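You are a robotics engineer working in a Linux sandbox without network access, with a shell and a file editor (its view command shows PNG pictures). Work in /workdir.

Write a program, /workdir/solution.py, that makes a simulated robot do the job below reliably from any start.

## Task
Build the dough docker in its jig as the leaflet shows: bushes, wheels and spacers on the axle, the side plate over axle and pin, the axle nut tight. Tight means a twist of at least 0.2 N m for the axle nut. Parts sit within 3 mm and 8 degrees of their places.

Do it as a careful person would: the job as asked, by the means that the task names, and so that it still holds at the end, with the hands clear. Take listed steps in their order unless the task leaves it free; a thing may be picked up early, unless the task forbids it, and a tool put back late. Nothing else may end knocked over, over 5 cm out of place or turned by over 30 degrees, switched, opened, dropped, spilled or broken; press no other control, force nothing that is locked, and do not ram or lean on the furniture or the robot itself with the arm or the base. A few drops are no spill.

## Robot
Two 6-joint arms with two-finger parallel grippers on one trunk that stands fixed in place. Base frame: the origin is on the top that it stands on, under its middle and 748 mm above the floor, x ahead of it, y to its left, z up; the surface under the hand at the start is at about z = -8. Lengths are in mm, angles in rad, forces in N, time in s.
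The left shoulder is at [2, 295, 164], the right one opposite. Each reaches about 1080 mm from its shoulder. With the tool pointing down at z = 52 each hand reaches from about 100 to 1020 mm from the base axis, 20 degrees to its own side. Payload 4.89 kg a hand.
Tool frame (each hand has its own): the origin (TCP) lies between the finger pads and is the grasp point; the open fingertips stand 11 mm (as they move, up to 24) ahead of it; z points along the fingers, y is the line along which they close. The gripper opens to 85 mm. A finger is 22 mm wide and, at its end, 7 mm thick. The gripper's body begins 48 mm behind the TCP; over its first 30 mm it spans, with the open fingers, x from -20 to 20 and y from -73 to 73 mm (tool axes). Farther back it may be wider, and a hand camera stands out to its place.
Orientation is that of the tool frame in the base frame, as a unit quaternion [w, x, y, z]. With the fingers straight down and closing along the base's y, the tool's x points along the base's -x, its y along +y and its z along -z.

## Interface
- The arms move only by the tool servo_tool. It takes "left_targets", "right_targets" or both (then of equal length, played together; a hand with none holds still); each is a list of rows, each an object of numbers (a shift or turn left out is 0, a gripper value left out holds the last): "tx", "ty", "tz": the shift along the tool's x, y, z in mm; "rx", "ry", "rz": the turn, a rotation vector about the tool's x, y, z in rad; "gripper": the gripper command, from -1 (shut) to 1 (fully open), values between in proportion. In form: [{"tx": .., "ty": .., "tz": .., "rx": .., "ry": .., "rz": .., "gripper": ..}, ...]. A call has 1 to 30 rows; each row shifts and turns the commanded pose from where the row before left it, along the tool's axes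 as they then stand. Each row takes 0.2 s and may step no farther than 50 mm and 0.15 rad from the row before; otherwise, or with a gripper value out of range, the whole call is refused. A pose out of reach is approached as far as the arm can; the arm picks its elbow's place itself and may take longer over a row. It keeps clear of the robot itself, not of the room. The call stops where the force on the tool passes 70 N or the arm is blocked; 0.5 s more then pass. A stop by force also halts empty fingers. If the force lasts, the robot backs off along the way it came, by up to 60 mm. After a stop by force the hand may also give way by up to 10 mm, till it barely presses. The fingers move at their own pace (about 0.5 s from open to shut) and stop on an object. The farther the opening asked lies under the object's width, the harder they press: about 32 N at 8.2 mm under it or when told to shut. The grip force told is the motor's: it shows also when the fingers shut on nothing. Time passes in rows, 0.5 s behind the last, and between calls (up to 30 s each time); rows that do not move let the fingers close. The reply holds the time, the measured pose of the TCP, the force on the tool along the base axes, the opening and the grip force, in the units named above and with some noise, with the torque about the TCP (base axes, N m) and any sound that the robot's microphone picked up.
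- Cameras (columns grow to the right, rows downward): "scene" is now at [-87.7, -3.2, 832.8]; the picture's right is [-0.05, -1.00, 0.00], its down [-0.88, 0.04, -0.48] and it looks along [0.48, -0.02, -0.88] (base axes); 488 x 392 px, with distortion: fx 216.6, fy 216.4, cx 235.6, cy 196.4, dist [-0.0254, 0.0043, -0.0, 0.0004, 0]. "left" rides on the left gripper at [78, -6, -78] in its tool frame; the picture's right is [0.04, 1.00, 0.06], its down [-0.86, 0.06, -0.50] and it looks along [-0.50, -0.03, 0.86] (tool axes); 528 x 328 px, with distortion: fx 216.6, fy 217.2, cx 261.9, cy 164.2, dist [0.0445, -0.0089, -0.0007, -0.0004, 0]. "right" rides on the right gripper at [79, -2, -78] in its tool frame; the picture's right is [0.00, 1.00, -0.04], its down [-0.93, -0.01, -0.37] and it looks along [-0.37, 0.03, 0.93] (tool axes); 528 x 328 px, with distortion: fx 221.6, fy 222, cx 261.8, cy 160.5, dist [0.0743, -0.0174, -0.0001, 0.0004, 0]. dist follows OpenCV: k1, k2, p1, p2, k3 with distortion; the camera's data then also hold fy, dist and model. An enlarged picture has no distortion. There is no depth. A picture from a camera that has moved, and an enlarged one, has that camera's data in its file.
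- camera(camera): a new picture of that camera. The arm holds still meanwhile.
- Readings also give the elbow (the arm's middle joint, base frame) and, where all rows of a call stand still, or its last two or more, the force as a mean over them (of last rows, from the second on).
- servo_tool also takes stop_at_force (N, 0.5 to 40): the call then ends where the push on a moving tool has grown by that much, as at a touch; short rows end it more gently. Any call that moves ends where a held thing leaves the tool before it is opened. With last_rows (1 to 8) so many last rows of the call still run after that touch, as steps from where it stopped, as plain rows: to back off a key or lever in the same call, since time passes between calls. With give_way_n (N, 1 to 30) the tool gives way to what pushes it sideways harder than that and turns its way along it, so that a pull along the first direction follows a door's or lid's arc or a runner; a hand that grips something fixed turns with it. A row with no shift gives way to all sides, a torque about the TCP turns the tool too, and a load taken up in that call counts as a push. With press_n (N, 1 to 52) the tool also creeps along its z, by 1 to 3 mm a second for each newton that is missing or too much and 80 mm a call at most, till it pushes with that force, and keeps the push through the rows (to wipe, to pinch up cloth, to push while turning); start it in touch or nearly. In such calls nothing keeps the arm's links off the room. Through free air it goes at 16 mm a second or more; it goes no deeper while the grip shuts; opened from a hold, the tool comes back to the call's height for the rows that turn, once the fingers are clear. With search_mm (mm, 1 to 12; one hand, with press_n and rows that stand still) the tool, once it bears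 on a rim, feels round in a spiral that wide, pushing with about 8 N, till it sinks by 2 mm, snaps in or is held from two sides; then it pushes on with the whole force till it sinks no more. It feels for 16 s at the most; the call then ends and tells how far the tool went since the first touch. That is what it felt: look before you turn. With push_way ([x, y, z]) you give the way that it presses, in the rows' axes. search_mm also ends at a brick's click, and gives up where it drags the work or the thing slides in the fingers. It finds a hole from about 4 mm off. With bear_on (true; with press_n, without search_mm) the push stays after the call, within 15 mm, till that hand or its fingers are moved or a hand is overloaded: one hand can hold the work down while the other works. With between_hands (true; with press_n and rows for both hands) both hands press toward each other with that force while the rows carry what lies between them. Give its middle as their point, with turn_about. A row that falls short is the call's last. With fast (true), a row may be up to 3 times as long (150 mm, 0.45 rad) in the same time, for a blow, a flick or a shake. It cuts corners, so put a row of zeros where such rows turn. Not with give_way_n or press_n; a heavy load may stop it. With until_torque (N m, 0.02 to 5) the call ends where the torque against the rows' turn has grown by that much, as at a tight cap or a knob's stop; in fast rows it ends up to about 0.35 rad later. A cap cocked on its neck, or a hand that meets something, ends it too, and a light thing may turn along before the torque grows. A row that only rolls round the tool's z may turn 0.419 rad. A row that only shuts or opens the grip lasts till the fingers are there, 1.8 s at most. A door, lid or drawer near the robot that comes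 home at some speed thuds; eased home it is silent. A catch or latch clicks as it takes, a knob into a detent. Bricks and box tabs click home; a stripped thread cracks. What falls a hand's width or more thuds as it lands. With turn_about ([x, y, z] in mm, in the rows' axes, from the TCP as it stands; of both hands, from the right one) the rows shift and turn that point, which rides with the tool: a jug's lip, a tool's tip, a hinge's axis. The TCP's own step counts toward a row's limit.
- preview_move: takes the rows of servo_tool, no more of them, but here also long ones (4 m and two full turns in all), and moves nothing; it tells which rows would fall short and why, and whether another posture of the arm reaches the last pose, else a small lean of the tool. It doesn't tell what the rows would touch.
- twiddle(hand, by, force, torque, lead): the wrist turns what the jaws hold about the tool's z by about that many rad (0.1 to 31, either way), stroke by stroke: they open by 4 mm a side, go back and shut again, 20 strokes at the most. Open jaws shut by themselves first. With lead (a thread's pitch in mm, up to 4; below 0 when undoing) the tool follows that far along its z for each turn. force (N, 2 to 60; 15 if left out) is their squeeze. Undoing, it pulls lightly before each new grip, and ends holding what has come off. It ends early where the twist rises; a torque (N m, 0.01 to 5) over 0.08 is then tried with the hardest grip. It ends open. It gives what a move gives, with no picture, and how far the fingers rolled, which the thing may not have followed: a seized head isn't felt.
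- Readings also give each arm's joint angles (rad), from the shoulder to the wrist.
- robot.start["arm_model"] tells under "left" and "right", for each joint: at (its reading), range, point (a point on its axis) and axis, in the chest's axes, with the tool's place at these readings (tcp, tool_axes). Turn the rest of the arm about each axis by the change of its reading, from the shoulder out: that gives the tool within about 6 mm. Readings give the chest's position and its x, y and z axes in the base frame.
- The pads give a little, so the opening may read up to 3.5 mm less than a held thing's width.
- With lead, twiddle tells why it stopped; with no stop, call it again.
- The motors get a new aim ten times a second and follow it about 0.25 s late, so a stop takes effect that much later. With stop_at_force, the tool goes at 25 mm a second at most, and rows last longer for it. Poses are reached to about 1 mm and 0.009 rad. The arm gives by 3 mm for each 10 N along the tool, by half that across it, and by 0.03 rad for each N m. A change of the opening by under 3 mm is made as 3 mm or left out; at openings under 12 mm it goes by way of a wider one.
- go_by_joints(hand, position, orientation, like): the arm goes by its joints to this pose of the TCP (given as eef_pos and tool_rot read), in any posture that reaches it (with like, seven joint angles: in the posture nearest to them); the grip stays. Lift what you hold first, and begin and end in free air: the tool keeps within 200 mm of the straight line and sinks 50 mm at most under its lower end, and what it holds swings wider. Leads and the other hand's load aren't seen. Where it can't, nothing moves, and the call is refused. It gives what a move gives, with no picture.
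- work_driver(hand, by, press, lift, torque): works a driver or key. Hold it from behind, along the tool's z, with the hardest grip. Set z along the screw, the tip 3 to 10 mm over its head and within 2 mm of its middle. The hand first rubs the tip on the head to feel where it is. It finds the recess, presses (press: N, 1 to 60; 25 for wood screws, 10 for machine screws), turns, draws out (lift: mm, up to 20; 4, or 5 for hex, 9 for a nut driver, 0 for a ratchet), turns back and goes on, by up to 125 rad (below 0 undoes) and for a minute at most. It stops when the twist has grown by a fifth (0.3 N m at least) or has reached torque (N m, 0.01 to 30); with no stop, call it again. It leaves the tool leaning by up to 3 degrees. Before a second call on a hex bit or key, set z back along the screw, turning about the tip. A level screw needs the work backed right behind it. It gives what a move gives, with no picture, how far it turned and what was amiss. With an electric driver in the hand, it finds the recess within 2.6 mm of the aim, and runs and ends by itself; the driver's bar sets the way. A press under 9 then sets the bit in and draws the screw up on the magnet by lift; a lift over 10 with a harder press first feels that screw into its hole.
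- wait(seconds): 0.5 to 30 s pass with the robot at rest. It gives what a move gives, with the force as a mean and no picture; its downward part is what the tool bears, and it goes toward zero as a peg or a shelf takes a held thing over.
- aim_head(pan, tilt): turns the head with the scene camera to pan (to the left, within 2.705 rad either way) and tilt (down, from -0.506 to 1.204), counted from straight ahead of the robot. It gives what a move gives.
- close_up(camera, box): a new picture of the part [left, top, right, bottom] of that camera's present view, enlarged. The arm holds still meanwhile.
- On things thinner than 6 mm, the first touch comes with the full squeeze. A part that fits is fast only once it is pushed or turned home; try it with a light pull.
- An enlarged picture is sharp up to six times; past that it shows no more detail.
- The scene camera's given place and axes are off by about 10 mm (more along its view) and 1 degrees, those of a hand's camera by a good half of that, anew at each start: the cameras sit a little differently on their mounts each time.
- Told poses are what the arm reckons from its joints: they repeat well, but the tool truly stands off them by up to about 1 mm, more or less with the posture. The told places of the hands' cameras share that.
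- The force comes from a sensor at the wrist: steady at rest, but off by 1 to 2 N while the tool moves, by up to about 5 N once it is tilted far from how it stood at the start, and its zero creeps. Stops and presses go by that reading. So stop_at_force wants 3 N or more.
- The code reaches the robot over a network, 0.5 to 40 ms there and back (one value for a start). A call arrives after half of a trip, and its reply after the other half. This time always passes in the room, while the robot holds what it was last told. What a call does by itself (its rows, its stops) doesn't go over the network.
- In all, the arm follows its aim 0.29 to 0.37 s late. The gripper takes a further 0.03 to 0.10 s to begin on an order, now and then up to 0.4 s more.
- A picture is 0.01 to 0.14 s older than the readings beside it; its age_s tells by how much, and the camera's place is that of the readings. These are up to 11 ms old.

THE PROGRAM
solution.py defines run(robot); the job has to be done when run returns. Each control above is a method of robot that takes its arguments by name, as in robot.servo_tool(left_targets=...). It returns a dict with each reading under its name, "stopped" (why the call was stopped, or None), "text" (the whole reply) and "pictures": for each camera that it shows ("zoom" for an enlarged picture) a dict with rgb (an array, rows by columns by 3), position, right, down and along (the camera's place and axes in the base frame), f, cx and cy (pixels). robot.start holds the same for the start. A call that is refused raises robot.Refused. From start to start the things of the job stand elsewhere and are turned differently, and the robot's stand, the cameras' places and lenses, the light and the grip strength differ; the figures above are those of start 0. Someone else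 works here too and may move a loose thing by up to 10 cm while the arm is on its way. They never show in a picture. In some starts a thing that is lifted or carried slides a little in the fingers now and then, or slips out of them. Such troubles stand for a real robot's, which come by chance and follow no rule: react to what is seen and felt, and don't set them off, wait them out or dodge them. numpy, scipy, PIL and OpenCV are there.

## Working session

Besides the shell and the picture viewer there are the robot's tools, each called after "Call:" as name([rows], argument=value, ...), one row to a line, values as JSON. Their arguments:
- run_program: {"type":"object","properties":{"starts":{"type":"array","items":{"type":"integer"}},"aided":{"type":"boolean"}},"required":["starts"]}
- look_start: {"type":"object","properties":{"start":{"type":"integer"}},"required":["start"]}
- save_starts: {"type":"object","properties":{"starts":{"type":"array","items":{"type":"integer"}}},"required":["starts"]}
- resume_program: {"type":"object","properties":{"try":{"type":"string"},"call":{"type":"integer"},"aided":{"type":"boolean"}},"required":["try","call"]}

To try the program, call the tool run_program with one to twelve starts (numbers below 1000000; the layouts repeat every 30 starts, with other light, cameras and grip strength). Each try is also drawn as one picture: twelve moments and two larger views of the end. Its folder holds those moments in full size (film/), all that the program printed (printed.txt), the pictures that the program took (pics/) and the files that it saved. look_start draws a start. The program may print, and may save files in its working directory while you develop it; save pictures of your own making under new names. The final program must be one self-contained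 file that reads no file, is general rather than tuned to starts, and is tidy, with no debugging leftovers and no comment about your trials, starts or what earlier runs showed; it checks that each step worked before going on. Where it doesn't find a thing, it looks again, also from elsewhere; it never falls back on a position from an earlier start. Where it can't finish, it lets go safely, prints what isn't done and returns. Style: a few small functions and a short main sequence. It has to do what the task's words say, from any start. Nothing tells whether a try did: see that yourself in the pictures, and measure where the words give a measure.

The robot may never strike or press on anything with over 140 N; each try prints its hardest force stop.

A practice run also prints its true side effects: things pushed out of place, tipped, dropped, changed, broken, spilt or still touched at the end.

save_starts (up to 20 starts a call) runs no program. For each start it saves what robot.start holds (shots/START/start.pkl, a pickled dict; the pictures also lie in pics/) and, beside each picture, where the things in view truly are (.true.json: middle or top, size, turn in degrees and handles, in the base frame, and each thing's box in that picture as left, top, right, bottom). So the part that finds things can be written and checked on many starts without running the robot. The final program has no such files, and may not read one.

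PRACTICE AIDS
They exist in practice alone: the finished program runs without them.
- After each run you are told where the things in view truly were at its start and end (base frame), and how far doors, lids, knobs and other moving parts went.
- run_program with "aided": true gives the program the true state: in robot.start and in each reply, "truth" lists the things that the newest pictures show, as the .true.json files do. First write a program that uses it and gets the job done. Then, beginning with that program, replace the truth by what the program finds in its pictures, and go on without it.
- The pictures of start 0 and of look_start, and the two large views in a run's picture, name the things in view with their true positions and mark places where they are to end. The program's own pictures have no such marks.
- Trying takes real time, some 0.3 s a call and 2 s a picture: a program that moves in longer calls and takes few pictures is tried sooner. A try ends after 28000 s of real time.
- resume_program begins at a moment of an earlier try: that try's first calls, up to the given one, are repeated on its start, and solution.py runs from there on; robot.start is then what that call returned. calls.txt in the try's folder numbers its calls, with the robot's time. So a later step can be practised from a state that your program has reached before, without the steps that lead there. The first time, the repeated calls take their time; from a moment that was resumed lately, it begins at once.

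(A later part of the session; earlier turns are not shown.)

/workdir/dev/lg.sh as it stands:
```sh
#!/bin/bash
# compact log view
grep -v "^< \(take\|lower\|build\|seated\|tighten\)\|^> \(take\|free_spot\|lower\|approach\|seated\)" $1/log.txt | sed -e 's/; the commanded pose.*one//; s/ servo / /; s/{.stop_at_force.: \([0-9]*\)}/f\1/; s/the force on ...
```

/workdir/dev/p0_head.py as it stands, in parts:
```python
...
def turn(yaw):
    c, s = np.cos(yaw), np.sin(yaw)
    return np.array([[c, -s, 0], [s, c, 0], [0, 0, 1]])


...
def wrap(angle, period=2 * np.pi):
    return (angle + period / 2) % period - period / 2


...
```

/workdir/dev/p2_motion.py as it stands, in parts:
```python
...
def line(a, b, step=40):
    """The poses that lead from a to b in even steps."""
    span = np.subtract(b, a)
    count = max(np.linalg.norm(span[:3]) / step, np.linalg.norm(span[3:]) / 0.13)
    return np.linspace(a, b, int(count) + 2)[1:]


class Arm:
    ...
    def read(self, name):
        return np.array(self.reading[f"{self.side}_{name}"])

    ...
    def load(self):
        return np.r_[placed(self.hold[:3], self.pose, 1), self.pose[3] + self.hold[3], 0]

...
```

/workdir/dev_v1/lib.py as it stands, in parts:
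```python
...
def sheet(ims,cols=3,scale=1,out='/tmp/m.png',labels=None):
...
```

```bash
cd /workdir; dev/lg.sh runs/013_start2 150 | tail -150 | cut -c1-190
```

```text
< approach (left,[401.4 -82.5 -6.7 4.52 1.57],[402.5 -73.8 25.8 1.38 0.60],24.9,38.9,False,1.0,1.2)
   842 l t1282 3  [413.4, -69.0, 94.4] gap 44.0 17.1  ['stops so far: 2, the hardest at 87 N']
   843 l t1284 1  [411.7, -69.3, 93.9] gap 47.5 28.5  ['stops so far: 2, the hardest at 87 N']
   844 l t1284 1  [410.7, -69.2, 94.0] gap 49.5 0.2 stopped in row 1: the force on the tool passed its limit at 77 N  ['stops so far: 3, the hardest a
!  take Trouble('stopped in row 1: the force on the tool passed its limit at 77 N ')
   845 l t1286 2  [410.3, -69.2, 118.2] gap 49.3 0.0  ['stops so far: 3, the hardest at 87 N']
   847 l t1289 14  [499.5, 401.4, 399.1] gap 49.3 0.0  ['stops so far: 3, the hardest at 87 N']
SURVEY nut 32 ((bush,[78.3 -421.5 -4.7 0.35 1.57]),(bush,[114.5 -322.5 -4.7 5.23 1.00]),(bush,[-0.5 -25.5 -4.7 1.78 1.57]),(bush,[-13.1 37.1 -4.7 1.60
   864 r t1318 12  [398.0, -73.9, 105.1] gap 39.6 2.8  ['stops so far: 3, the hardest at 87 N']
   865 r t1319 1  [399.4, -73.0, 104.3] gap 40.7 4.9  ['stops so far: 3, the hardest at 87 N']
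   866 r t1321 1  [398.8, -72.9, 103.8] gap 42.0 8.5  ['stops so far: 3, the hardest at 87 N']
!  approach Trouble('the right hand fell short')
   867 r t1322 2  [395.4, -77.0, 114.4] gap 38.5 0.1  ['stops so far: 3, the hardest at 87 N']
   868 r t1323 1  [398.9, -73.3, 128.5] gap 38.5 0.0  ['stops so far: 3, the hardest at 87 N']
   870 r t1326 12  [498.9, -399.6, 402.0] gap 38.5 0.2  ['stops so far: 3, the hardest at 87 N']
SURVEY nut 32 ((bush,[78.3 -421.5 -4.7 0.35 1.57]),(bush,[114.5 -322.5 -4.7 5.23 1.00]),(bush,[-0.5 -25.5 -4.7 1.78 1.57]),(bush,[-13.1 37.1 -4.7 1.60
   887 l t1356 15  [400.6, -66.9, 100.0] gap 50.4 3.5  ['stops so far: 3, the hardest at 87 N']
   888 l t1357 1  [399.2, -68.8, 101.1] gap 51.3 5.7  ['stops so far: 3, the hardest at 87 N']
   889 l t1358 1  [399.3, -69.7, 101.2] gap 51.9 8.1  ['stops so far: 3, the hardest at 87 N']
   890 l t1359 1  [400.2, -68.3, 103.9] gap 41.1 7.3  ['stops so far: 3, the hardest at 87 N']
  SIGHT 891 nut [396.5 -79.3 -6.7 4.57 1.57] -> ('[5.0 -3.2 0.0 -0.05 1.57]', 'score 0.68')
   892 l t1361 2  [395.5, -75.0, 120.4] gap 39.2 0.1  ['stops so far: 3, the hardest at 87 N']
   893 l t1362 1  [400.5, -68.4, 129.5] gap 39.2 0.0  ['stops so far: 3, the hardest at 87 N']
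   895 l t1363 2  [451.0, -67.9, 124.2] gap 39.2 0.1  ['stops so far: 3, the hardest at 87 N']
  SIGHT 896 nut [401.5 -82.5 -6.7 4.52 1.57] -> ('[10.5 -5.8 0.0 0.07 1.57]', 'score 0.46')
   898 l t1365 3  [411.5, -77.4, 104.3] gap 45.1 17.8  ['stops so far: 3, the hardest at 87 N']
   899 l t1366 1  [411.6, -77.0, 105.5] gap 40.0 1.8 stopped in row 1: the held thing left the tool ['stops so far: 3, the hardest at 87 N']
!  approach Trouble('stopped in row 1: the held thing left the tool')
   900 l t1367 2  [409.8, -76.7, 128.1] gap 39.2 0.1  ['stops so far: 3, the hardest at 87 N']
   901 l t1368 1  [411.9, -77.1, 131.1] gap 39.2 0.0  ['stops so far: 3, the hardest at 87 N']
   903 l t1371 14  [498.6, 401.9, 397.1] gap 39.2 0.0  ['stops so far: 3, the hardest at 87 N']
   904 l t1372 1  [499.9, 399.1, 399.6] gap 39.2 0.1  ['stops so far: 3, the hardest at 87 N']
SURVEY nut 32 ((bush,[78.3 -421.5 -4.7 0.35 1.57]),(bush,[114.5 -322.5 -4.7 5.23 1.00]),(bush,[-0.5 -25.5 -4.7 1.78 1.57]),(bush,[-13.1 37.1 -4.7 1.60
   921 r t1402 14  [392.4, -73.7, 105.3] gap 39.6 3.3  ['stops so far: 3, the hardest at 87 N']
   922 r t1403 1  [392.8, -73.3, 104.8] gap 40.7 6.6  ['stops so far: 3, the hardest at 87 N']
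   923 r t1404 1  [393.1, -73.0, 104.2] gap 42.5 10.1  ['stops so far: 3, the hardest at 87 N']
!  approach Trouble('the right hand fell short')
   924 r t1405 1  [389.6, -76.0, 112.3] gap 38.5 0.1  ['stops so far: 3, the hardest at 87 N']
   925 r t1406 1  [392.4, -72.1, 130.3] gap 38.5 0.1  ['stops so far: 3, the hardest at 87 N']
   927 r t1410 14  [501.1, -400.5, 399.3] gap 38.5 0.1  ['stops so far: 3, the hardest at 87 N']
SURVEY nut 32 ((bush,[78.3 -421.5 -4.7 0.35 1.57]),(bush,[114.5 -322.5 -4.7 5.23 1.00]),(bush,[-0.5 -25.5 -4.7 1.78 1.57]),(bush,[-13.1 37.1 -4.7 1.60
   944 l t1440 15  [389.3, -70.9, 102.7] gap 39.6 0.4  ['stops so far: 3, the hardest at 87 N']
   945 l t1441 1  [390.5, -71.3, 103.2] gap 37.2 6.3  ['stops so far: 3, the hardest at 87 N']
   946 l t1442 1  [390.8, -71.4, 103.0] gap 38.1 8.9  ['stops so far: 3, the hardest at 87 N']
!  approach Trouble('the left hand fell short')
   947 l t1443 2  [392.7, -78.8, 119.5] gap 38.7 0.1 stopped in row 2: the held thing left the tool ['stops so far: 3, the hardest at 87 N']
   949 r t1445 7  [439.9, -159.1, 418.0] gap 38.5 0.0  ['stops so far: 3, the hardest at 87 N']
   951 l t1448 14  [439.6, 160.5, 419.9] gap 38.7 0.1  ['stops so far: 3, the hardest at 87 N']
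SURVEY nut 33 ((bush,[78.3 -421.5 -4.7 0.35 1.57]),(bush,[114.5 -322.5 -4.7 5.23 1.00]),(bush,[-0.5 -25.5 -4.7 1.78 1.57]),(bush,[-13.1 37.1 -4.7 1.60
   968 l t1477 7  [499.4, 399.4, 400.5] gap 38.7 0.0  ['stops so far: 3, the hardest at 87 N']
   970 r t1480 12  [362.0, -119.2, 101.5] gap 38.7 0.2  ['stops so far: 3, the hardest at 87 N']
   971 r t1481 1  [362.0, -119.2, 101.5] gap 38.7 0.7  ['stops so far: 3, the hardest at 87 N']
  SIGHT 972 nut [361.6 -111.4 -4.7 4.54 1.57] -> ('[20.6 25.3 10.0 -3.17 0.66]', 'score 0.54')
   973 r t1483 2  [362.2, -119.4, 124.6] gap 38.5 0.1  ['stops so far: 3, the hardest at 87 N']
   975 r t1484 2  [412.3, -119.1, 121.7] gap 38.5 0.1  ['stops so far: 3, the hardest at 87 N']
  SIGHT 976 nut [382.1 -86.1 5.3 1.38 0.66] -> None
   978 r t1485 2  [439.0, -76.0, 141.6] gap 38.5 0.1  ['stops so far: 3, the hardest at 87 N']
  SIGHT 979 nut [382.1 -86.1 5.3 1.38 0.66] -> None
   981 r t1487 2  [418.5, -31.4, 162.4] gap 38.5 0.0  ['stops so far: 3, the hardest at 87 N']
   983 r t1488 2  [368.4, -24.1, 182.1] gap 38.5 0.1  ['stops so far: 3, the hardest at 87 N']
   985 r t1489 2  [336.3, -62.7, 201.6] gap 38.5 0.0  ['stops so far: 3, the hardest at 87 N']
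  SIGHT 986 nut [382.1 -86.1 5.3 1.38 0.66] -> None
   988 r t1490 2  [350.1, -110.2, 222.5] gap 38.5 0.1  ['stops so far: 3, the hardest at 87 N']
  SIGHT 989 nut [382.1 -86.1 5.3 1.38 0.66] -> None
   991 r t1497 30  [384.6, -77.3, 108.3] gap 38.5 0.1  ['stops so far: 3, the hardest at 87 N']
   992 r t1498 1  [384.6, -77.4, 108.6] gap 38.5 0.1  ['stops so far: 3, the hardest at 87 N']
  SIGHT 993 nut [382.1 -86.1 -4.7 1.38 0.66] -> ('[4.5 1.4 20.0 0.01 2.50]', 'score 0.65')
   994 r t1500 2  [384.5, -77.5, 133.6] gap 38.5 0.0  ['stops so far: 3, the hardest at 87 N']
   996 r t1501 2  [435.0, -77.8, 128.6] gap 38.5 0.1  ['stops so far: 3, the hardest at 87 N']
  SIGHT 997 nut [386.6 -84.7 15.3 1.39 2.50] -> ('[10.3 -3.7 0.0 -0.02 2.50]', 'score 0.44')
   999 r t1508 28  [387.7, -90.2, 107.4] gap 38.5 7.7  ['stops so far: 3, the hardest at 87 N']
   1000 r t1509 1  [385.3, -93.7, 105.5] gap 39.6 0.3 stopped in row 1: the force on the tool passed its limit at 87 N  ['stops so far: 4, the hardest
!  approach Trouble('stopped in row 1: the force on the tool passed its limit at 87 N ')
####  bush
   1001 r t1510 2  [384.8, -93.8, 129.8] gap 38.7 0.1  ['stops so far: 4, the hardest at 87 N']
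   1003 r t1514 14  [500.3, -399.9, 400.1] gap 38.7 0.0  ['stops so far: 4, the hardest at 87 N']
SURVEY bush 33 ((bush,[78.3 -421.5 -4.7 0.35 1.57]),(bush,[114.5 -322.5 -4.7 5.23 1.00]),(bush,[-0.5 -25.5 -4.7 1.78 1.57]),(bush,[-13.1 37.1 -4.7 1.6
   1020 l t1532 30  [260.0, -286.5, 90.4] gap 38.7 0.1  ['stops so far: 4, the hardest at 87 N']
   1021 l t1533 1  [258.8, -286.3, 92.6] gap 38.7 0.0  ['stops so far: 4, the hardest at 87 N']
   1022 l t1534 1  [258.8, -286.4, 92.6] gap 31.9 0.0  ['stops so far: 4, the hardest at 87 N']
  SIGHT 1023 bush [258.6 -286.5 -6.7 0.00 0.00] -> ('[0.4 -0.5 0.0 0.00 0.00]', 'score 0.80')
< approach (left,[259.0 -286.9 -6.7 0.00 0.00],[259.0 -286.9 18.6 -2.51 0.00],17.6,31.6,True,0.0,0.0)
   1025 l t1535 1  [258.9, -286.6, 80.5] gap 31.9 0.1  ['stops so far: 4, the hardest at 87 N']
   1026 l t1540 21 f6 [258.8, -286.7, 19.8] gap 31.9 0.1  ['stops so far: 4, the hardest at 87 N']
   1027 l t1541 1  [258.9, -286.8, 20.0] gap 17.2 33.2  ['stops so far: 4, the hardest at 87 N']
   1028 l t1542 3  [258.9, -286.8, 90.7] gap 16.7 0.2  ['stops so far: 4, the hardest at 87 N']
   1030 l t1543 23  [259.5, -278.9, 90.5] gap 0.0 26.7 stopped in row 1: the held thing left the tool ['stops so far: 4, the hardest at 87 N']
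DROPPED at [267.2 -202.0 165.7 -1.58 -0.00]
   1032 l t1550 29  [498.8, 400.1, 400.6] gap 0.0 26.7  ['stops so far: 4, the hardest at 87 N']
SURVEY bush 24 ((nut,[383.1 -102.9 -4.7 1.39 2.50]),(spacer,[14.5 -179.1 -4.7 0.00 0.00]),(bush,[5.6 -24.2 -4.7 1.76 1.57]),(bush,[-58.2 23.0 -4.7 4.5
   1049 r t1582 26  [391.7, -554.2, 96.4] gap 38.7 0.0  ['stops so far: 4, the hardest at 87 N']
   1050 r t1584 1  [391.7, -554.2, 96.3] gap 31.9 0.2  ['stops so far: 4, the hardest at 87 N']
  SIGHT 1051 bush [392.0 -553.7 -4.7 6.17 1.00] -> None
!  approach Trouble('the bush is not where it was seen')
   1054 r t1592 26  [499.8, -401.4, 401.0] gap 31.9 0.0  ['stops so far: 4, the hardest at 87 N']
SURVEY bush 21 ((nut,[383.1 -102.9 -4.7 1.39 2.50]),(spacer,[14.5 -179.0 -4.7 0.00 0.00]),(bush,[-36.9 19.6 -4.7 4.55 1.57]),(bush,[26.1 618.9 -4.7 6.
   1071 l t1625 29  [253.7, -285.5, 91.2] gap 0.0 26.2  ['stops so far: 4, the hardest at 87 N']
   1072 l t1626 1  [257.9, -287.3, 92.6] gap 0.0 26.3  ['stops so far: 4, the hardest at 87 N']
   1073 l t1627 1  [257.9, -287.1, 93.3] gap 31.9 0.0  ['stops so far: 4, the hardest at 87 N']
  SIGHT 1074 bush [258.1 -287.4 -6.7 0.00 0.00] -> ('[0.6 2.2 0.0 0.00 0.00]', 'score 0.87')
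   1076 l t1629 2  [307.9, -287.7, 113.5] gap 31.9 0.0  ['stops so far: 4, the hardest at 87 N']
  SIGHT 1077 bush [258.7 -285.2 -6.7 0.00 0.00] -> ('[0.1 -0.2 0.0 0.00 0.00]', 'score 0.92')
< approach (left,[258.7 -285.2 -6.7 0.00 0.00],[258.7 -285.2 18.6 0.94 0.00],17.6,31.6,True,0.0,0.0)
####  spacer
   1079 l t1635 24  [498.3, 400.6, 401.3] gap 31.9 0.1  ['stops so far: 4, the hardest at 87 N']
SURVEY spacer 21 ((nut,[383.1 -102.9 -4.7 1.39 2.50]),(bush,[-36.9 19.6 -4.7 4.55 1.57]),(bush,[26.1 618.9 -4.7 6.10 1.57]),(bush,[10.1 537.8 -4.7 6.1
   1096 l t1651 13  [246.1, 100.7, 91.1] gap 31.9 0.0  ['stops so far: 4, the hardest at 87 N']
   1097 l t1652 1  [246.3, 100.7, 91.2] gap 36.7 0.1  ['stops so far: 4, the hardest at 87 N']
  SIGHT 1098 spacer [245.7 100.3 -6.7 0.00 0.00] -> ('[2.8 0.8 0.0 0.00 0.00]', 'score 0.95')
< approach (left,[248.5 101.1 -6.7 0.00 0.00],[248.5 101.1 18.6 -0.00 0.00],22.9,36.9,True,0.0,0.0)
   1100 l t1653 1  [249.0, 100.3, 80.8] gap 36.7 0.0  ['stops so far: 4, the hardest at 87 N']
   1101 l t1658 21 f6 [249.4, 100.8, 18.6] gap 36.7 0.0 stopped in row 21: touch ['stops so far: 4, the hardest at 87 N']
   1102 l t1659 1  [249.1, 100.8, 21.6] gap 36.7 0.0  ['stops so far: 4, the hardest at 87 N']
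   1103 l t1660 1  [249.1, 100.8, 21.6] gap 22.0 32.6  ['stops so far: 4, the hardest at 87 N']
   1104 l t1662 3  [248.8, 101.2, 90.5] gap 22.0 33.0  ['stops so far: 4, the hardest at 87 N']
   1106 l t1664 9  [279.5, -74.7, 203.3] gap 85.1 0.0  ['stops so far: 4, the hardest at 87 N']
DROPPED at [261.2 30.8 165.7 -0.08 0.00]
   1108 l t1668 14  [501.1, 399.5, 400.3] gap 85.1 0.0  ['stops so far: 4, the hardest at 87 N']
SURVEY spacer 18 ((nut,[383.1 -102.9 -4.7 1.39 2.50]),(bush,[-36.9 19.6 -4.7 4.55 1.57]),(bush,[26.1 618.9 -4.7 6.10 1.57]),(bush,[10.1 537.8 -4.7 6.1
   1125 l t1697 13  [252.9, 61.0, 92.1] gap 85.1 0.1  ['stops so far: 4, the hardest at 87 N']
   1126 l t1698 1  [253.1, 60.9, 93.0] gap 36.7 0.0  ['stops so far: 4, the hardest at 87 N']
  SIGHT 1127 spacer [252.7 61.8 -6.7 0.00 0.00] -> ('[1.1 1.1 0.0 0.00 0.00]', 'score 0.93')
   1129 l t1700 2  [303.0, 61.0, 113.0] gap 36.7 0.1  ['stops so far: 4, the hardest at 87 N']
  SIGHT 1130 spacer [253.8 62.9 -6.7 0.00 0.00] -> ('[0.2 -0.1 0.0 0.00 0.00]', 'score 0.96')
< approach (left,[253.8 62.9 -6.7 0.00 0.00],[253.8 62.9 18.6 1.26 0.00],22.9,36.9,True,0.0,0.0)
####  plate
   1132 l t1704 13  [500.8, 399.9, 399.7] gap 36.7 0.1  ['stops so far: 4, the hardest at 87 N']
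SURVEY plate 21 ((nut,[383.1 -102.9 -4.7 1.39 2.50]),(bush,[-36.9 19.6 -4.7 4.55 1.57]),(bush,[26.1 618.9 -4.7 6.10 1.57]),(bush,[10.1 537.8 -4.7 6.11
   1149 l t1718 15  [218.2, 3.7, 92.0] gap 36.7 0.1  ['stops so far: 4, the hardest at 87 N']
   1150 l t1720 1  [218.4, 3.8, 92.0] gap 40.0 0.0  ['stops so far: 4, the hardest at 87 N']
  SIGHT 1151 plate [219.8 3.6 -6.7 0.41 0.00] -> ('[1.6 1.0 0.0 -0.01 0.00]', 'score 0.80')
< approach (left,[221.4 4.6 -6.7 0.40 0.00],[221.4 4.6 18.4 0.40 0.00],25.4,39.4,True,0.0,0.0)
   1153 l t1721 1  [221.6, 5.1, 80.7] gap 40.0 0.1  ['stops so far: 4, the hardest at 87 N']
   1154 l t1726 21 f6 [221.7, 4.8, 18.1] gap 40.0 0.3  ['stops so far: 4, the hardest at 87 N']
   1155 l t1727 1  [221.6, 4.6, 19.5] gap 24.9 33.4  ['stops so far: 4, the hardest at 87 N']
   1156 l t1728 3  [221.6, 4.9, 88.7] gap 24.9 33.0  ['stops so far: 4, the hardest at 87 N']
   1158 l t1731 10  [278.8, -76.3, 202.4] gap 85.1 0.1  ['heard: thud', 'stops so far: 4, the hardest at 87 N']
DROPPED at [244.9 -27.0 203.3 0.16 0.00]
   1160 l t1735 15  [498.9, 400.5, 402.5] gap 85.1 0.0  ['stops so far: 4, the hardest at 87 N']
   1161 l t1736 1  [499.6, 400.7, 400.0] gap 85.1 0.1  ['stops so far: 4, the hardest at 87 N']
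SURVEY plate 21 ((nut,[383.1 -102.9 -4.7 1.39 2.50]),(bush,[-36.9 19.6 -4.7 4.55 1.57]),(bush,[26.1 618.9 -4.7 6.10 1.57]),(bush,[10.1 537.8 -4.7 6.11
   1178 r t1769 23  [218.4, 15.6, 91.8] gap 31.9 0.1  ['stops so far: 4, the hardest at 87 N']
   1179 r t1770 1  [218.4, 15.6, 91.8] gap 38.7 0.0  ['stops so far: 4, the hardest at 87 N']
  SIGHT 1180 plate [218.3 16.0 -4.7 0.01 0.00] -> ('[0.7 -0.4 0.0 0.00 0.00]', 'score 0.94')
   1182 r t1774 2  [268.2, 15.7, 112.0] gap 38.7 0.0  ['stops so far: 4, the hardest at 87 N']
  SIGHT 1183 plate [219.1 15.7 -4.7 0.02 0.00] -> ('[0.1 -0.2 0.0 -0.00 0.00]', 'score 0.98')
< approach (right,[219.1 15.7 -4.7 0.02 0.00],[219.1 15.7 20.5 0.02 0.00],25.0,39.0,True,0.0,0.0)
   1185 r t1779 22  [498.2, -402.2, 399.0] gap 38.7 0.0  ['stops so far: 4, the hardest at 87 N']
   1186 r t1780 1  [500.0, -400.2, 400.1] gap 38.7 0.0  ['stops so far: 4, the hardest at 87 N']
FIX {'leaflet': ('[617.0 -140.0 -4.7 -0.15 0.00]', np.float64(0.92)), 'jig': ('[278.9 -76.1 -4.7 -0.19 0.00]', np.float64(0.953))} [('[279.8 -74.8 -6.
```

```bash
cd /workdir; ls shots/0 shots/0/pics; python3 -c "
exec(open('dev/lib.py').read())
ims=[];lab=[]
for i in range(12):
    s=pickle.load(open(f'shots/{i}/start.pkl','rb'))
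    ims.append(s['pictures']['scene']['rgb']); lab.append(i)
sheet(ims,4,1,labels=lab)
"
```

```text
shots/0:
pics
start.pkl

shots/0/pics:
000_left.json
000_left.png
000_left.true.json
000_right.json
000_right.png
000_right.true.json
000_scene.json
000_scene.png
000_scene.true.json
```

View /tmp/m.png

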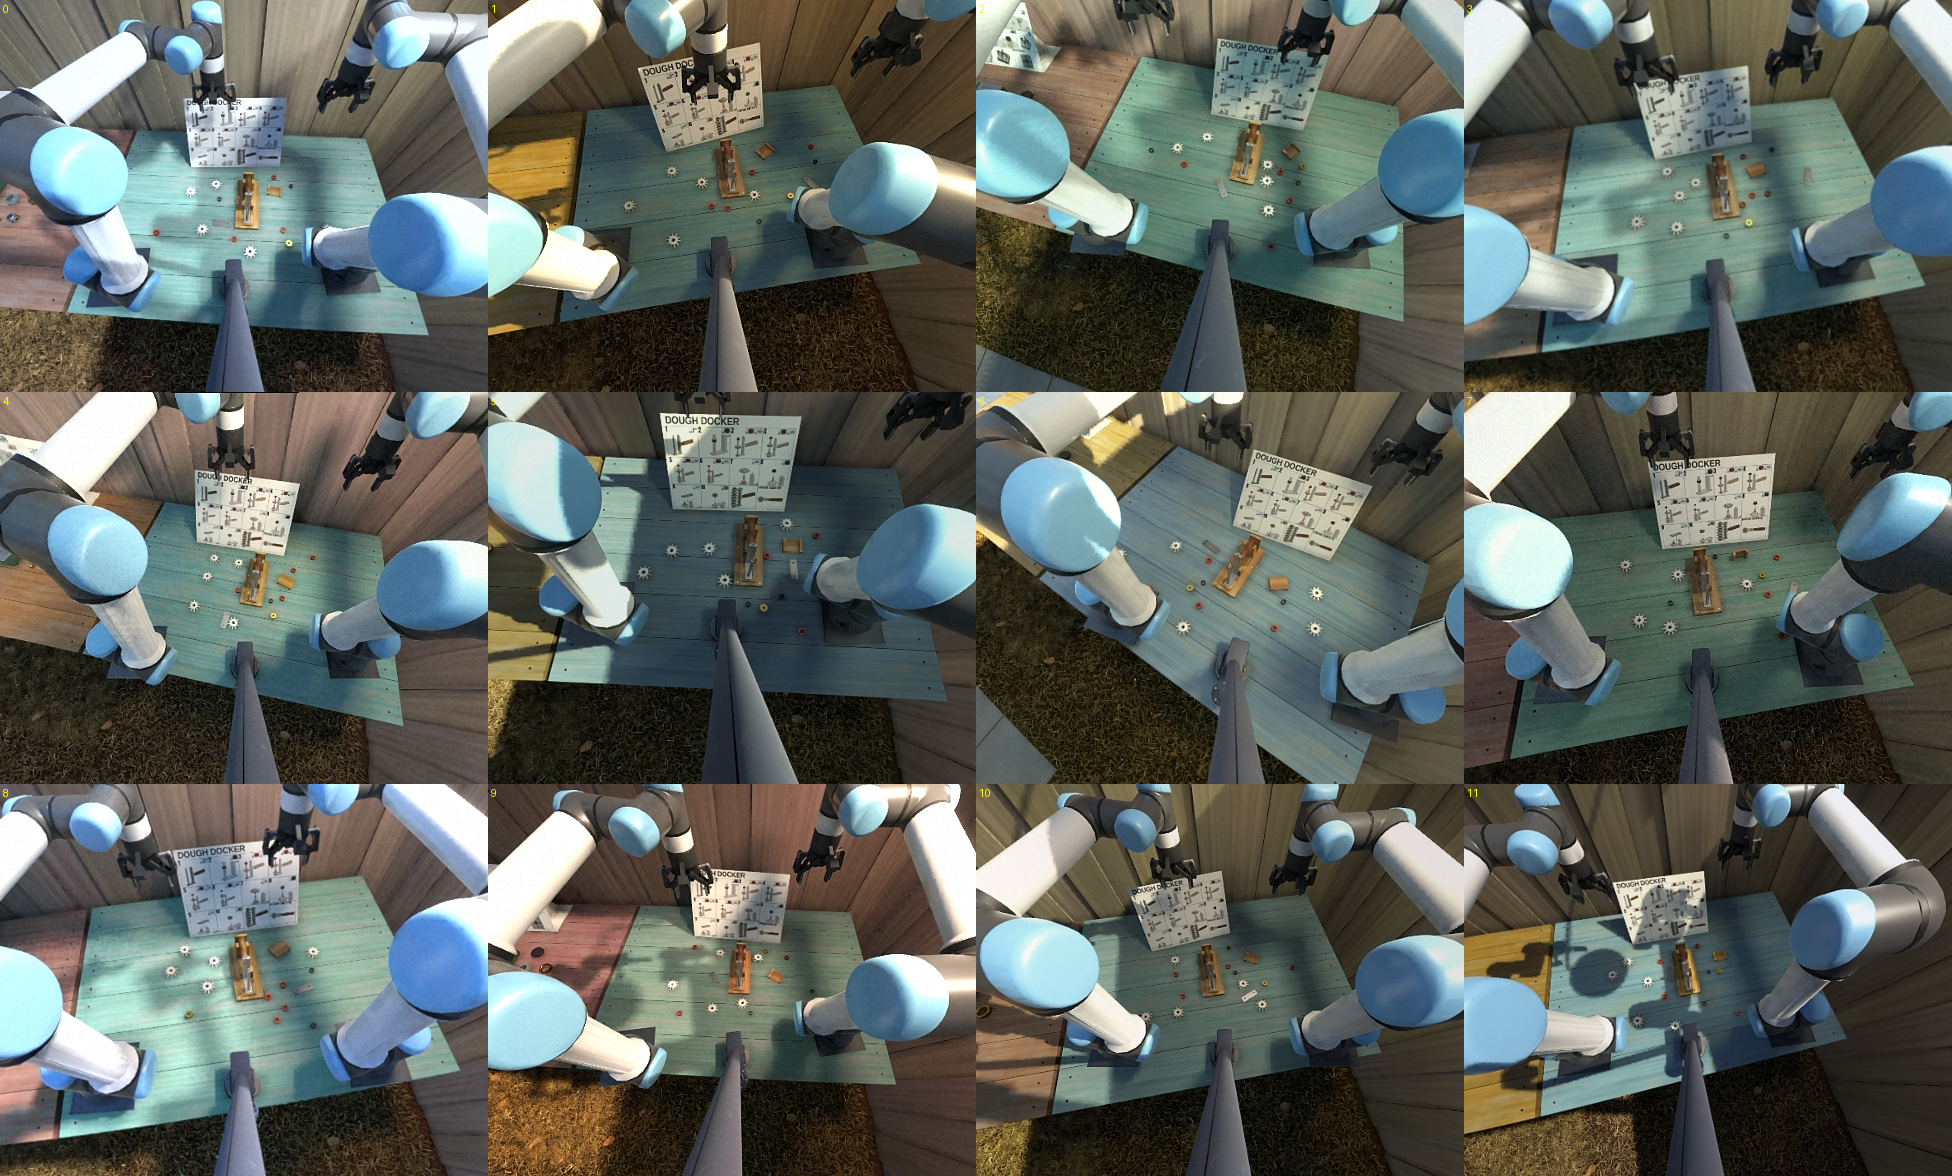

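```bash
cd /workdir; cat shots/0/pics/000_scene.true.json | head -c 1500; echo; python3 - <<'E'
exec(open('dev/lib.py').read())
import json
ims=[];lab=[]
for i in range(12):
    s=pickle.load(open(f'shots/{i}/start.pkl','rb'))
    try: T=json.load(open(f'shots/{i}/pics/000_scene.true.json'))
    except Exception as e: print(i,e); continue
    T=T if isinstance(T,list) else T.get('things',T)
    print(i,[(t['name'],t.get('middle') or t.get('top'),t.get('size'),t.get('turn')) for t in T if 'leaf' in t['name'] or 'jig' in t['name'] or 'table' in t['name'] or 'bench' in t['name']])
E
```

```text
{"time_s": 0.0, "things": [{"name": "end bush", "centre": [414.0, -274.0, -3.0], "size": [18.0, 17.0, 10.0], "yaw": -53.0, "tilt": 0, "foot_top_z": [-8.0, 2.0]}, {"name": "pin wheel", "centre": [125.0, -65.0, -1.0], "size": [53.0, 51.0, 14.0], "yaw": -32.0, "tilt": 0, "foot_top_z": [-8.0, 6.0], "box": [243, 245, 257, 258]}, {"name": "spacer ring", "centre": [178.0, -6.0, -3.0], "size": [23.0, 22.0, 10.0], "yaw": -53.0, "tilt": 0, "foot_top_z": [-8.0, 2.0], "box": [231, 236, 237, 243]}, {"name": "pin wheel", "centre": [408.0, 178.0, -1.0], "size": [53.0, 51.0, 14.0], "yaw": 2.0, "tilt": 0, "foot_top_z": [-8.0, 6.0], "box": [185, 186, 196, 196]}, {"name": "spacer ring", "centre": [222.0, 307.0, -3.0], "size": [23.0, 22.0, 10.0], "yaw": 155.0, "tilt": 0, "foot_top_z": [-8.0, 2.0], "box": [153, 230, 159, 236]}, {"name": "spacer ring", "centre": [206.0, -205.0, -3.0], "size": [23.0, 22.0, 10.0], "yaw": -18.0, "tilt": 0, "foot_top_z": [-8.0, 2.0], "box": [280, 227, 286, 233]}, {"name": "pin wheel", "centre": [225.0, 121.0, -1.0], "size": [53.0, 51.0, 14.0], "yaw": 129.0, "tilt": 0, "foot_top_z": [-8.0, 6.0], "box": [195, 224, 209, 235]}, {"name": "spacer ring", "centre": [467.0, -203.0, -3.0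], "size": [23.0, 22.0, 10.0], "yaw": -11.0, "tilt": 0, "foot_top_z": [-8.0, 2.0]}, {"name": "pin wheel", "centre": [439.0, 64.0, -1.0], "size": [53.0, 51.0, 14.0], "yaw": 104.0, "tilt": 0, "foot_top_z": [-8.0, 6.0], "box": [211, 179, 222, 190]}, {"name": "end bush", "centre": [364.0, 50.0, -3.0
0 [('leaflet', None, [423.0, 194.0, 267.0], None)]
1 [('leaflet', None, [453.0, 208.0, 286.0], None)]
2 [('leaflet', None, [392.0, 180.0, 247.0], None)]
3 [('leaflet', None, [411.0, 188.0, 259.0], None)]
4 [('leaflet', None, [447.0, 205.0, 283.0], None)]
5 [('leaflet', None, [432.0, 198.0, 273.0], None)]
6 [('leaflet', None, [398.0, 183.0, 252.0], None)]
7 [('leaflet', None, [442.0, 203.0, 279.0], None)]
8 [Errno 2] No such file or directory: 'shots/8/pics/000_scene.true.json'
9 [('leaflet', None, [449.0, 206.0, 283.0], None)]
10 [('leaflet', None, [394.0, 181.0, 249.0], None)]
11 [('leaflet', None, [391.0, 179.0, 247.0], None)]
```

```bash
cd /workdir; python3 - <<'E'
exec(open('dev/lib.py').read())
import json
ims=[];lab=[]; allp=[]
for i in range(12):
    s=pickle.load(open(f'shots/{i}/start.pkl','rb'))
    try: T=json.load(open(f'shots/{i}/pics/000_scene.true.json'))['things']
    except Exception as e: continue
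    L=[t for t in T if t['name']=='leaflet'][0]
    yaw=np.radians(L['yaw']); yaw=wrap(yaw,np.pi/2)
    print(i,L['centre'],L['yaw'],sorted(set(t['name'] for t in T)) if i in(0,9) else '')
    p=s['pictures']['scene']; j=json.load(open(f'shots/{i}/pics/000_scene.json'))
    xs=np.arange(300,-1000,-3.); ys=np.arange(800,-800,-3.)
    G=np.stack(np.meshgrid(xs,ys,[0],indexing='ij'),-1)[:,:,0]
    W=G@turn(yaw).T+[*L['centre'][:2],L['foot_top_z'][0]]
    loc=(W-p['position'])@np.array([p['right'],p['down'],p['along']]).T
    K=np.array([[p['f'],0,p['cx']],[0,j.get('fy',p['f']),p['cy']],[0,0,1]])
    uv=cv2.projectPoints(loc.reshape(-1,3),np.zeros(3),np.zeros(3),K,np.array(j['dist']))[0].reshape(*loc.shape[:2],2).astype(np.float32)
    im=cv2.remap(p['rgb'],uv[...,0],uv[...,1],cv2.INTER_LINEAR)
    for x in range(-1000,301,100): cv2.line(im,(0,(300-x)//3),(8,(300-x)//3),(255,255,0))
    cv2.rectangle(im,((800-600)//3,(300-100)//3),((800+600)//3,(300+700)//3),(255,0,0),1)
    ims.append(im); lab.append(i)
    P=np.array([(np.array(t['centre'])-L['centre'])@turn(yaw) for t in T if t['name']!='leaflet'])
    print('   ',P.min(0),P.max(0))
sheet(ims,4,0.9,labels=lab)
E
```

```text
0 [633.0, -33.0, 126.0] -93.0 ['axle nut', 'docker frame', 'end bush', 'leaflet', 'pin wheel', 'side plate', 'spacer ring', 'wooden rest']
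    [-505.63 -252.13 -131.  ] [-156.88  318.02  -45.  ]
1 [636.0, 2.0, 141.0] -77.0 
    [-490.47 -383.06 -141.  ] [-207.6   414.82  -55.  ]
2 [616.0, -142.0, 119.0] -99.0 
    [-586.98 -208.33 -121.  ] [-200.54  390.69  -36.  ]
3 [643.0, -6.0, 125.0] -85.0 
    [-447.66 -375.68 -127.  ] [-153.52  296.11  -39.  ]
4 [664.0, 10.0, 139.0] -101.0 
    [-489.23 -367.66 -139.  ] [-83.38 127.15 -52.  ]
5 [555.0, -7.0, 131.0] -91.0 
    [-557.73 -331.58 -134.  ] [-155.14  292.65  -45.  ]
6 [603.0, -43.0, 118.0] -95.0 
    [-549.55 -214.39 -124.  ] [-220.47  542.31  -40.  ]
7 [627.0, -74.0, 140.0] -86.0 
    [-513.36 -261.29 -138.  ] [-161.61  367.39  -49.  ]
9 [670.0, -87.0, 138.0] -104.0 ['axle nut', 'docker frame', 'leaflet', 'pin wheel', 'side plate', 'spacer ring', 'wooden rest']
    [-525.45 -261.82 -139.  ] [-145.55  257.34  -53.  ]
10 [617.0, 187.0, 124.0] -73.0 
    [-498.98 -411.65 -122.  ] [-172.37  268.43  -38.  ]
11 [638.0, 57.0, 119.0] -84.0 
    [-545.58 -216.16 -121.  ] [-166.27  300.15  -33.  ]
```

View /tmp/m.png

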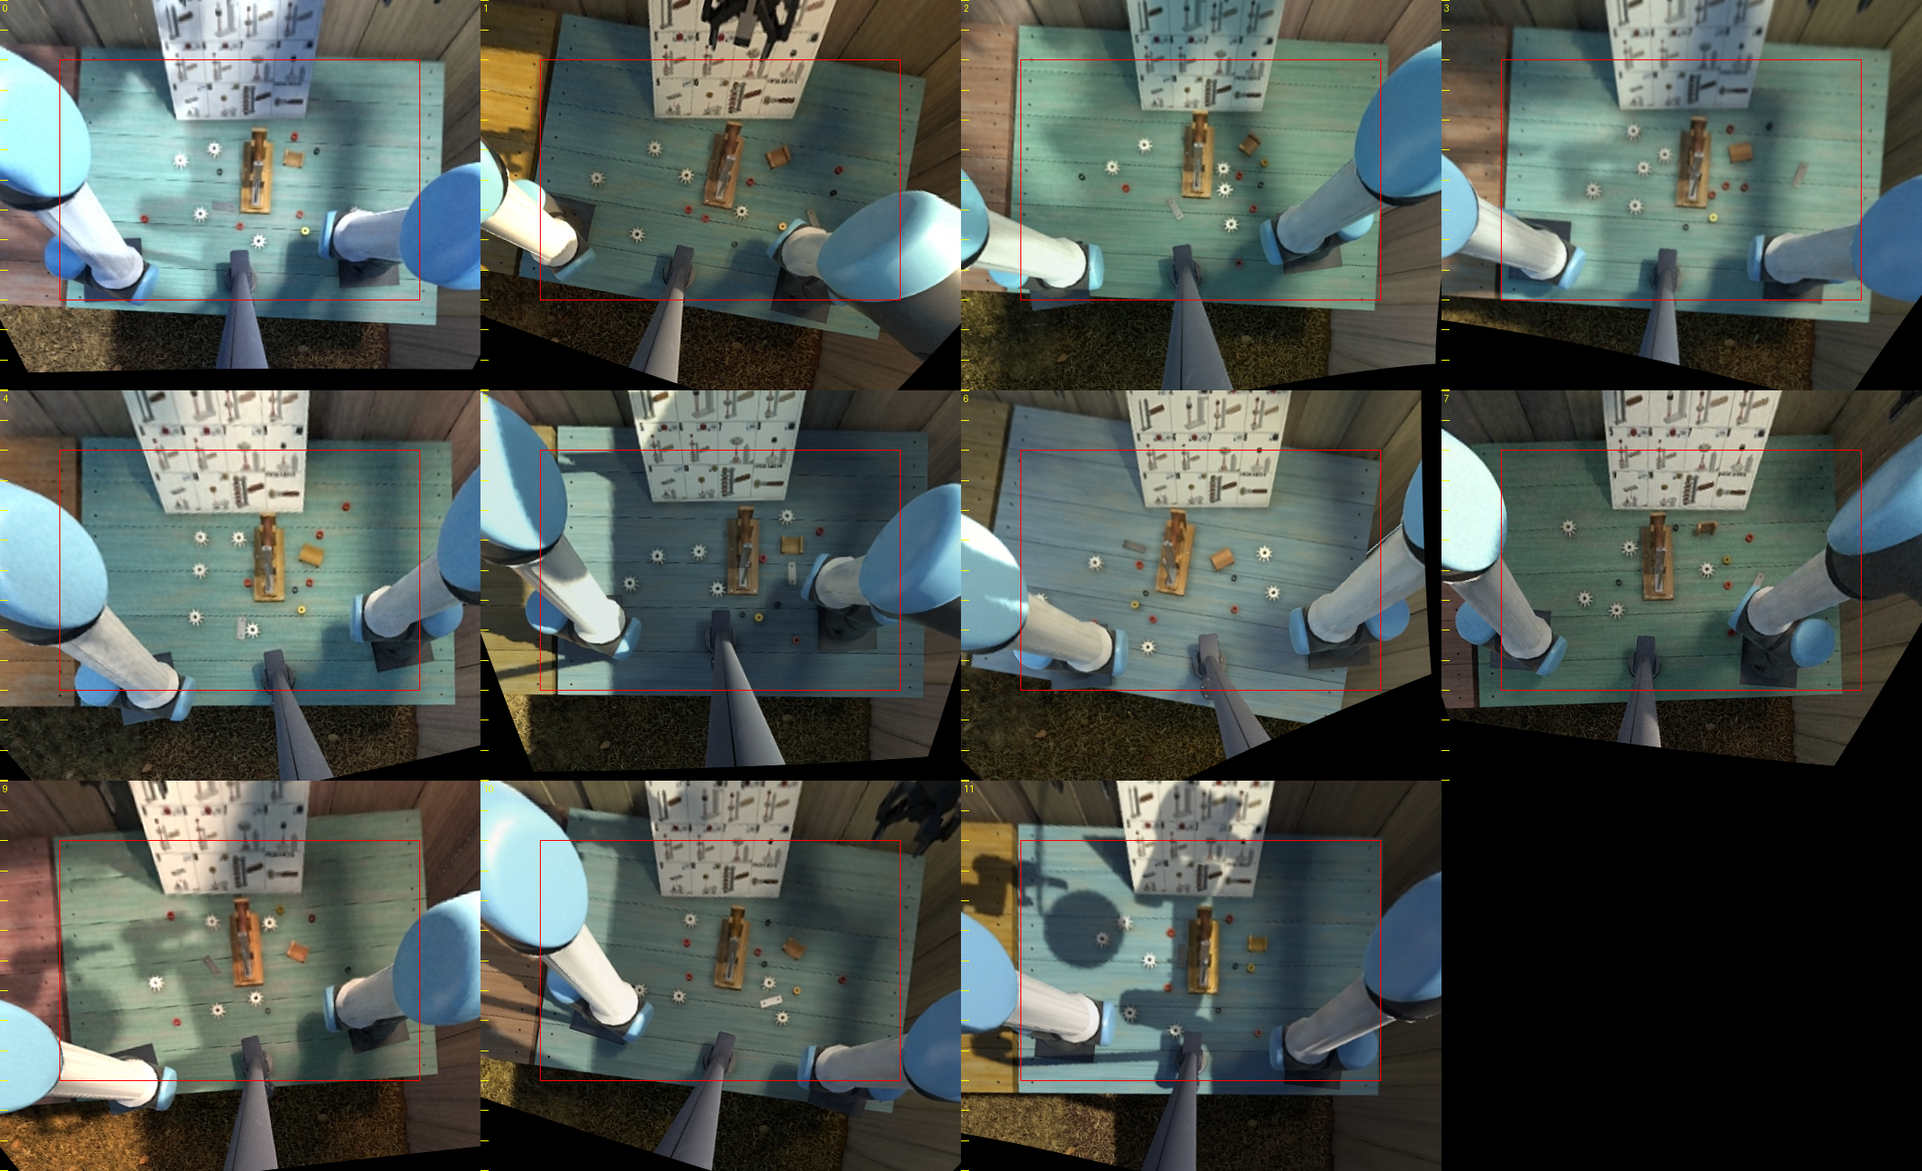

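```bash
cd /workdir; grep -h "slip\|slid" runs/01[012]*/printed.txt; grep -c . runs/012*/printed.txt; python3 - <<'E'
exec(open('dev/lib.py').read())
for r in ('013_start2','013_start6','012_start0','012_start3'):
    d=pickle.load(open(f'runs/{r}/dbg.pkl','rb')); seen=set(); print(r,d['fix']['jig'])
    for p in d['pics']:
        for t in p['truth'] or []:
            key=(t['name'],tuple(np.round(np.array(t['centre'])/4)),t['tilt']//10)
            if key not in seen and (t['tilt']>3 or t['name']=='axle nut') and t['centre'][2]<45:
                print('  ',p['call'],p['cam'],t['name'],t['centre'],t['tilt'],t['foot_top_z'],'box' in t)
            seen.add(key)
E
```

```text
step 13: the nut slipped out of the fingers
step 13: the nut has slid in the fingers
step 13: the nut has slid in the fingers
step 13: the nut has slid in the fingers
step 12: the plate slipped out of the fingers
step 12: the plate slipped out of the fingers
step 13: the nut has slid in the fingers
step 13: the nut slipped out of the fingers
step 13: the nut has slid in the fingers
step 13: the nut has slid in the fingers
step 13: the nut has slid in the fingers
step 13: the nut has slid in the fingers
step 13: the nut has slid in the fingers
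step 13: the nut has slid in the fingers
step 13: the nut has slid in the fingers
step 13: the nut has slid in the fingers
step 13: the nut has slid in the fingers
step 13: the nut has slid in the fingers
step 13: the nut has slid in the fingers
step 13: the nut has slid in the fingers
step 13: the nut has slid in the fingers
step 13: the nut has slid in the fingers
step 10: the wheel has slid in the fingers
runs/012_start0/printed.txt:19
runs/012_start1/printed.txt:5
runs/012_start2/printed.txt:2
runs/012_start3/printed.txt:20
runs/012_start4/printed.txt:2
runs/012_start5/printed.txt:18
013_start2 (array([278.91, -76.13,  -4.66,  -0.19,   0.  ]), np.float64(0.9531516787015732))
   5 scene axle nut [326.0, -307.0, 3.0] 0 [-5.0, 10.0] False
   160 scene axle nut [322.0, -189.0, 9.0] 143 [-6.0, 23.0] False
013_start6 (array([271.55, 100.27,  -8.72,  -0.25,   0.  ]), np.float64(0.9426017625716532))
   5 scene axle nut [211.0, 223.0, -1.0] 0 [-8.0, 6.0] False
   9 left wooden rest [335.0, -70.0, -1.0] 180 [-8.0, 6.0] False
   98 left axle nut [288.0, 240.0, -1.0] 0 [-8.0, 6.0] False
   141 scene axle nut [456.0, 292.0, 4.0] 90 [-13.0, 20.0] False
   306 scene spacer ring [308.0, 239.0, -3.0] 180 [-8.0, 2.0] False
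   772 left spacer ring [449.0, 307.0, 4.0] 57 [-12.0, 19.0] False
   869 scene side plate [295.0, 170.0, 3.0] 15 [-8.0, 14.0] FalseTraceback (most recent call last):
  File "<stdin>", line 3, in <module>
FileNotFoundError: [Errno 2] No such file or directory: 'runs/012_start0/dbg.pkl'
```

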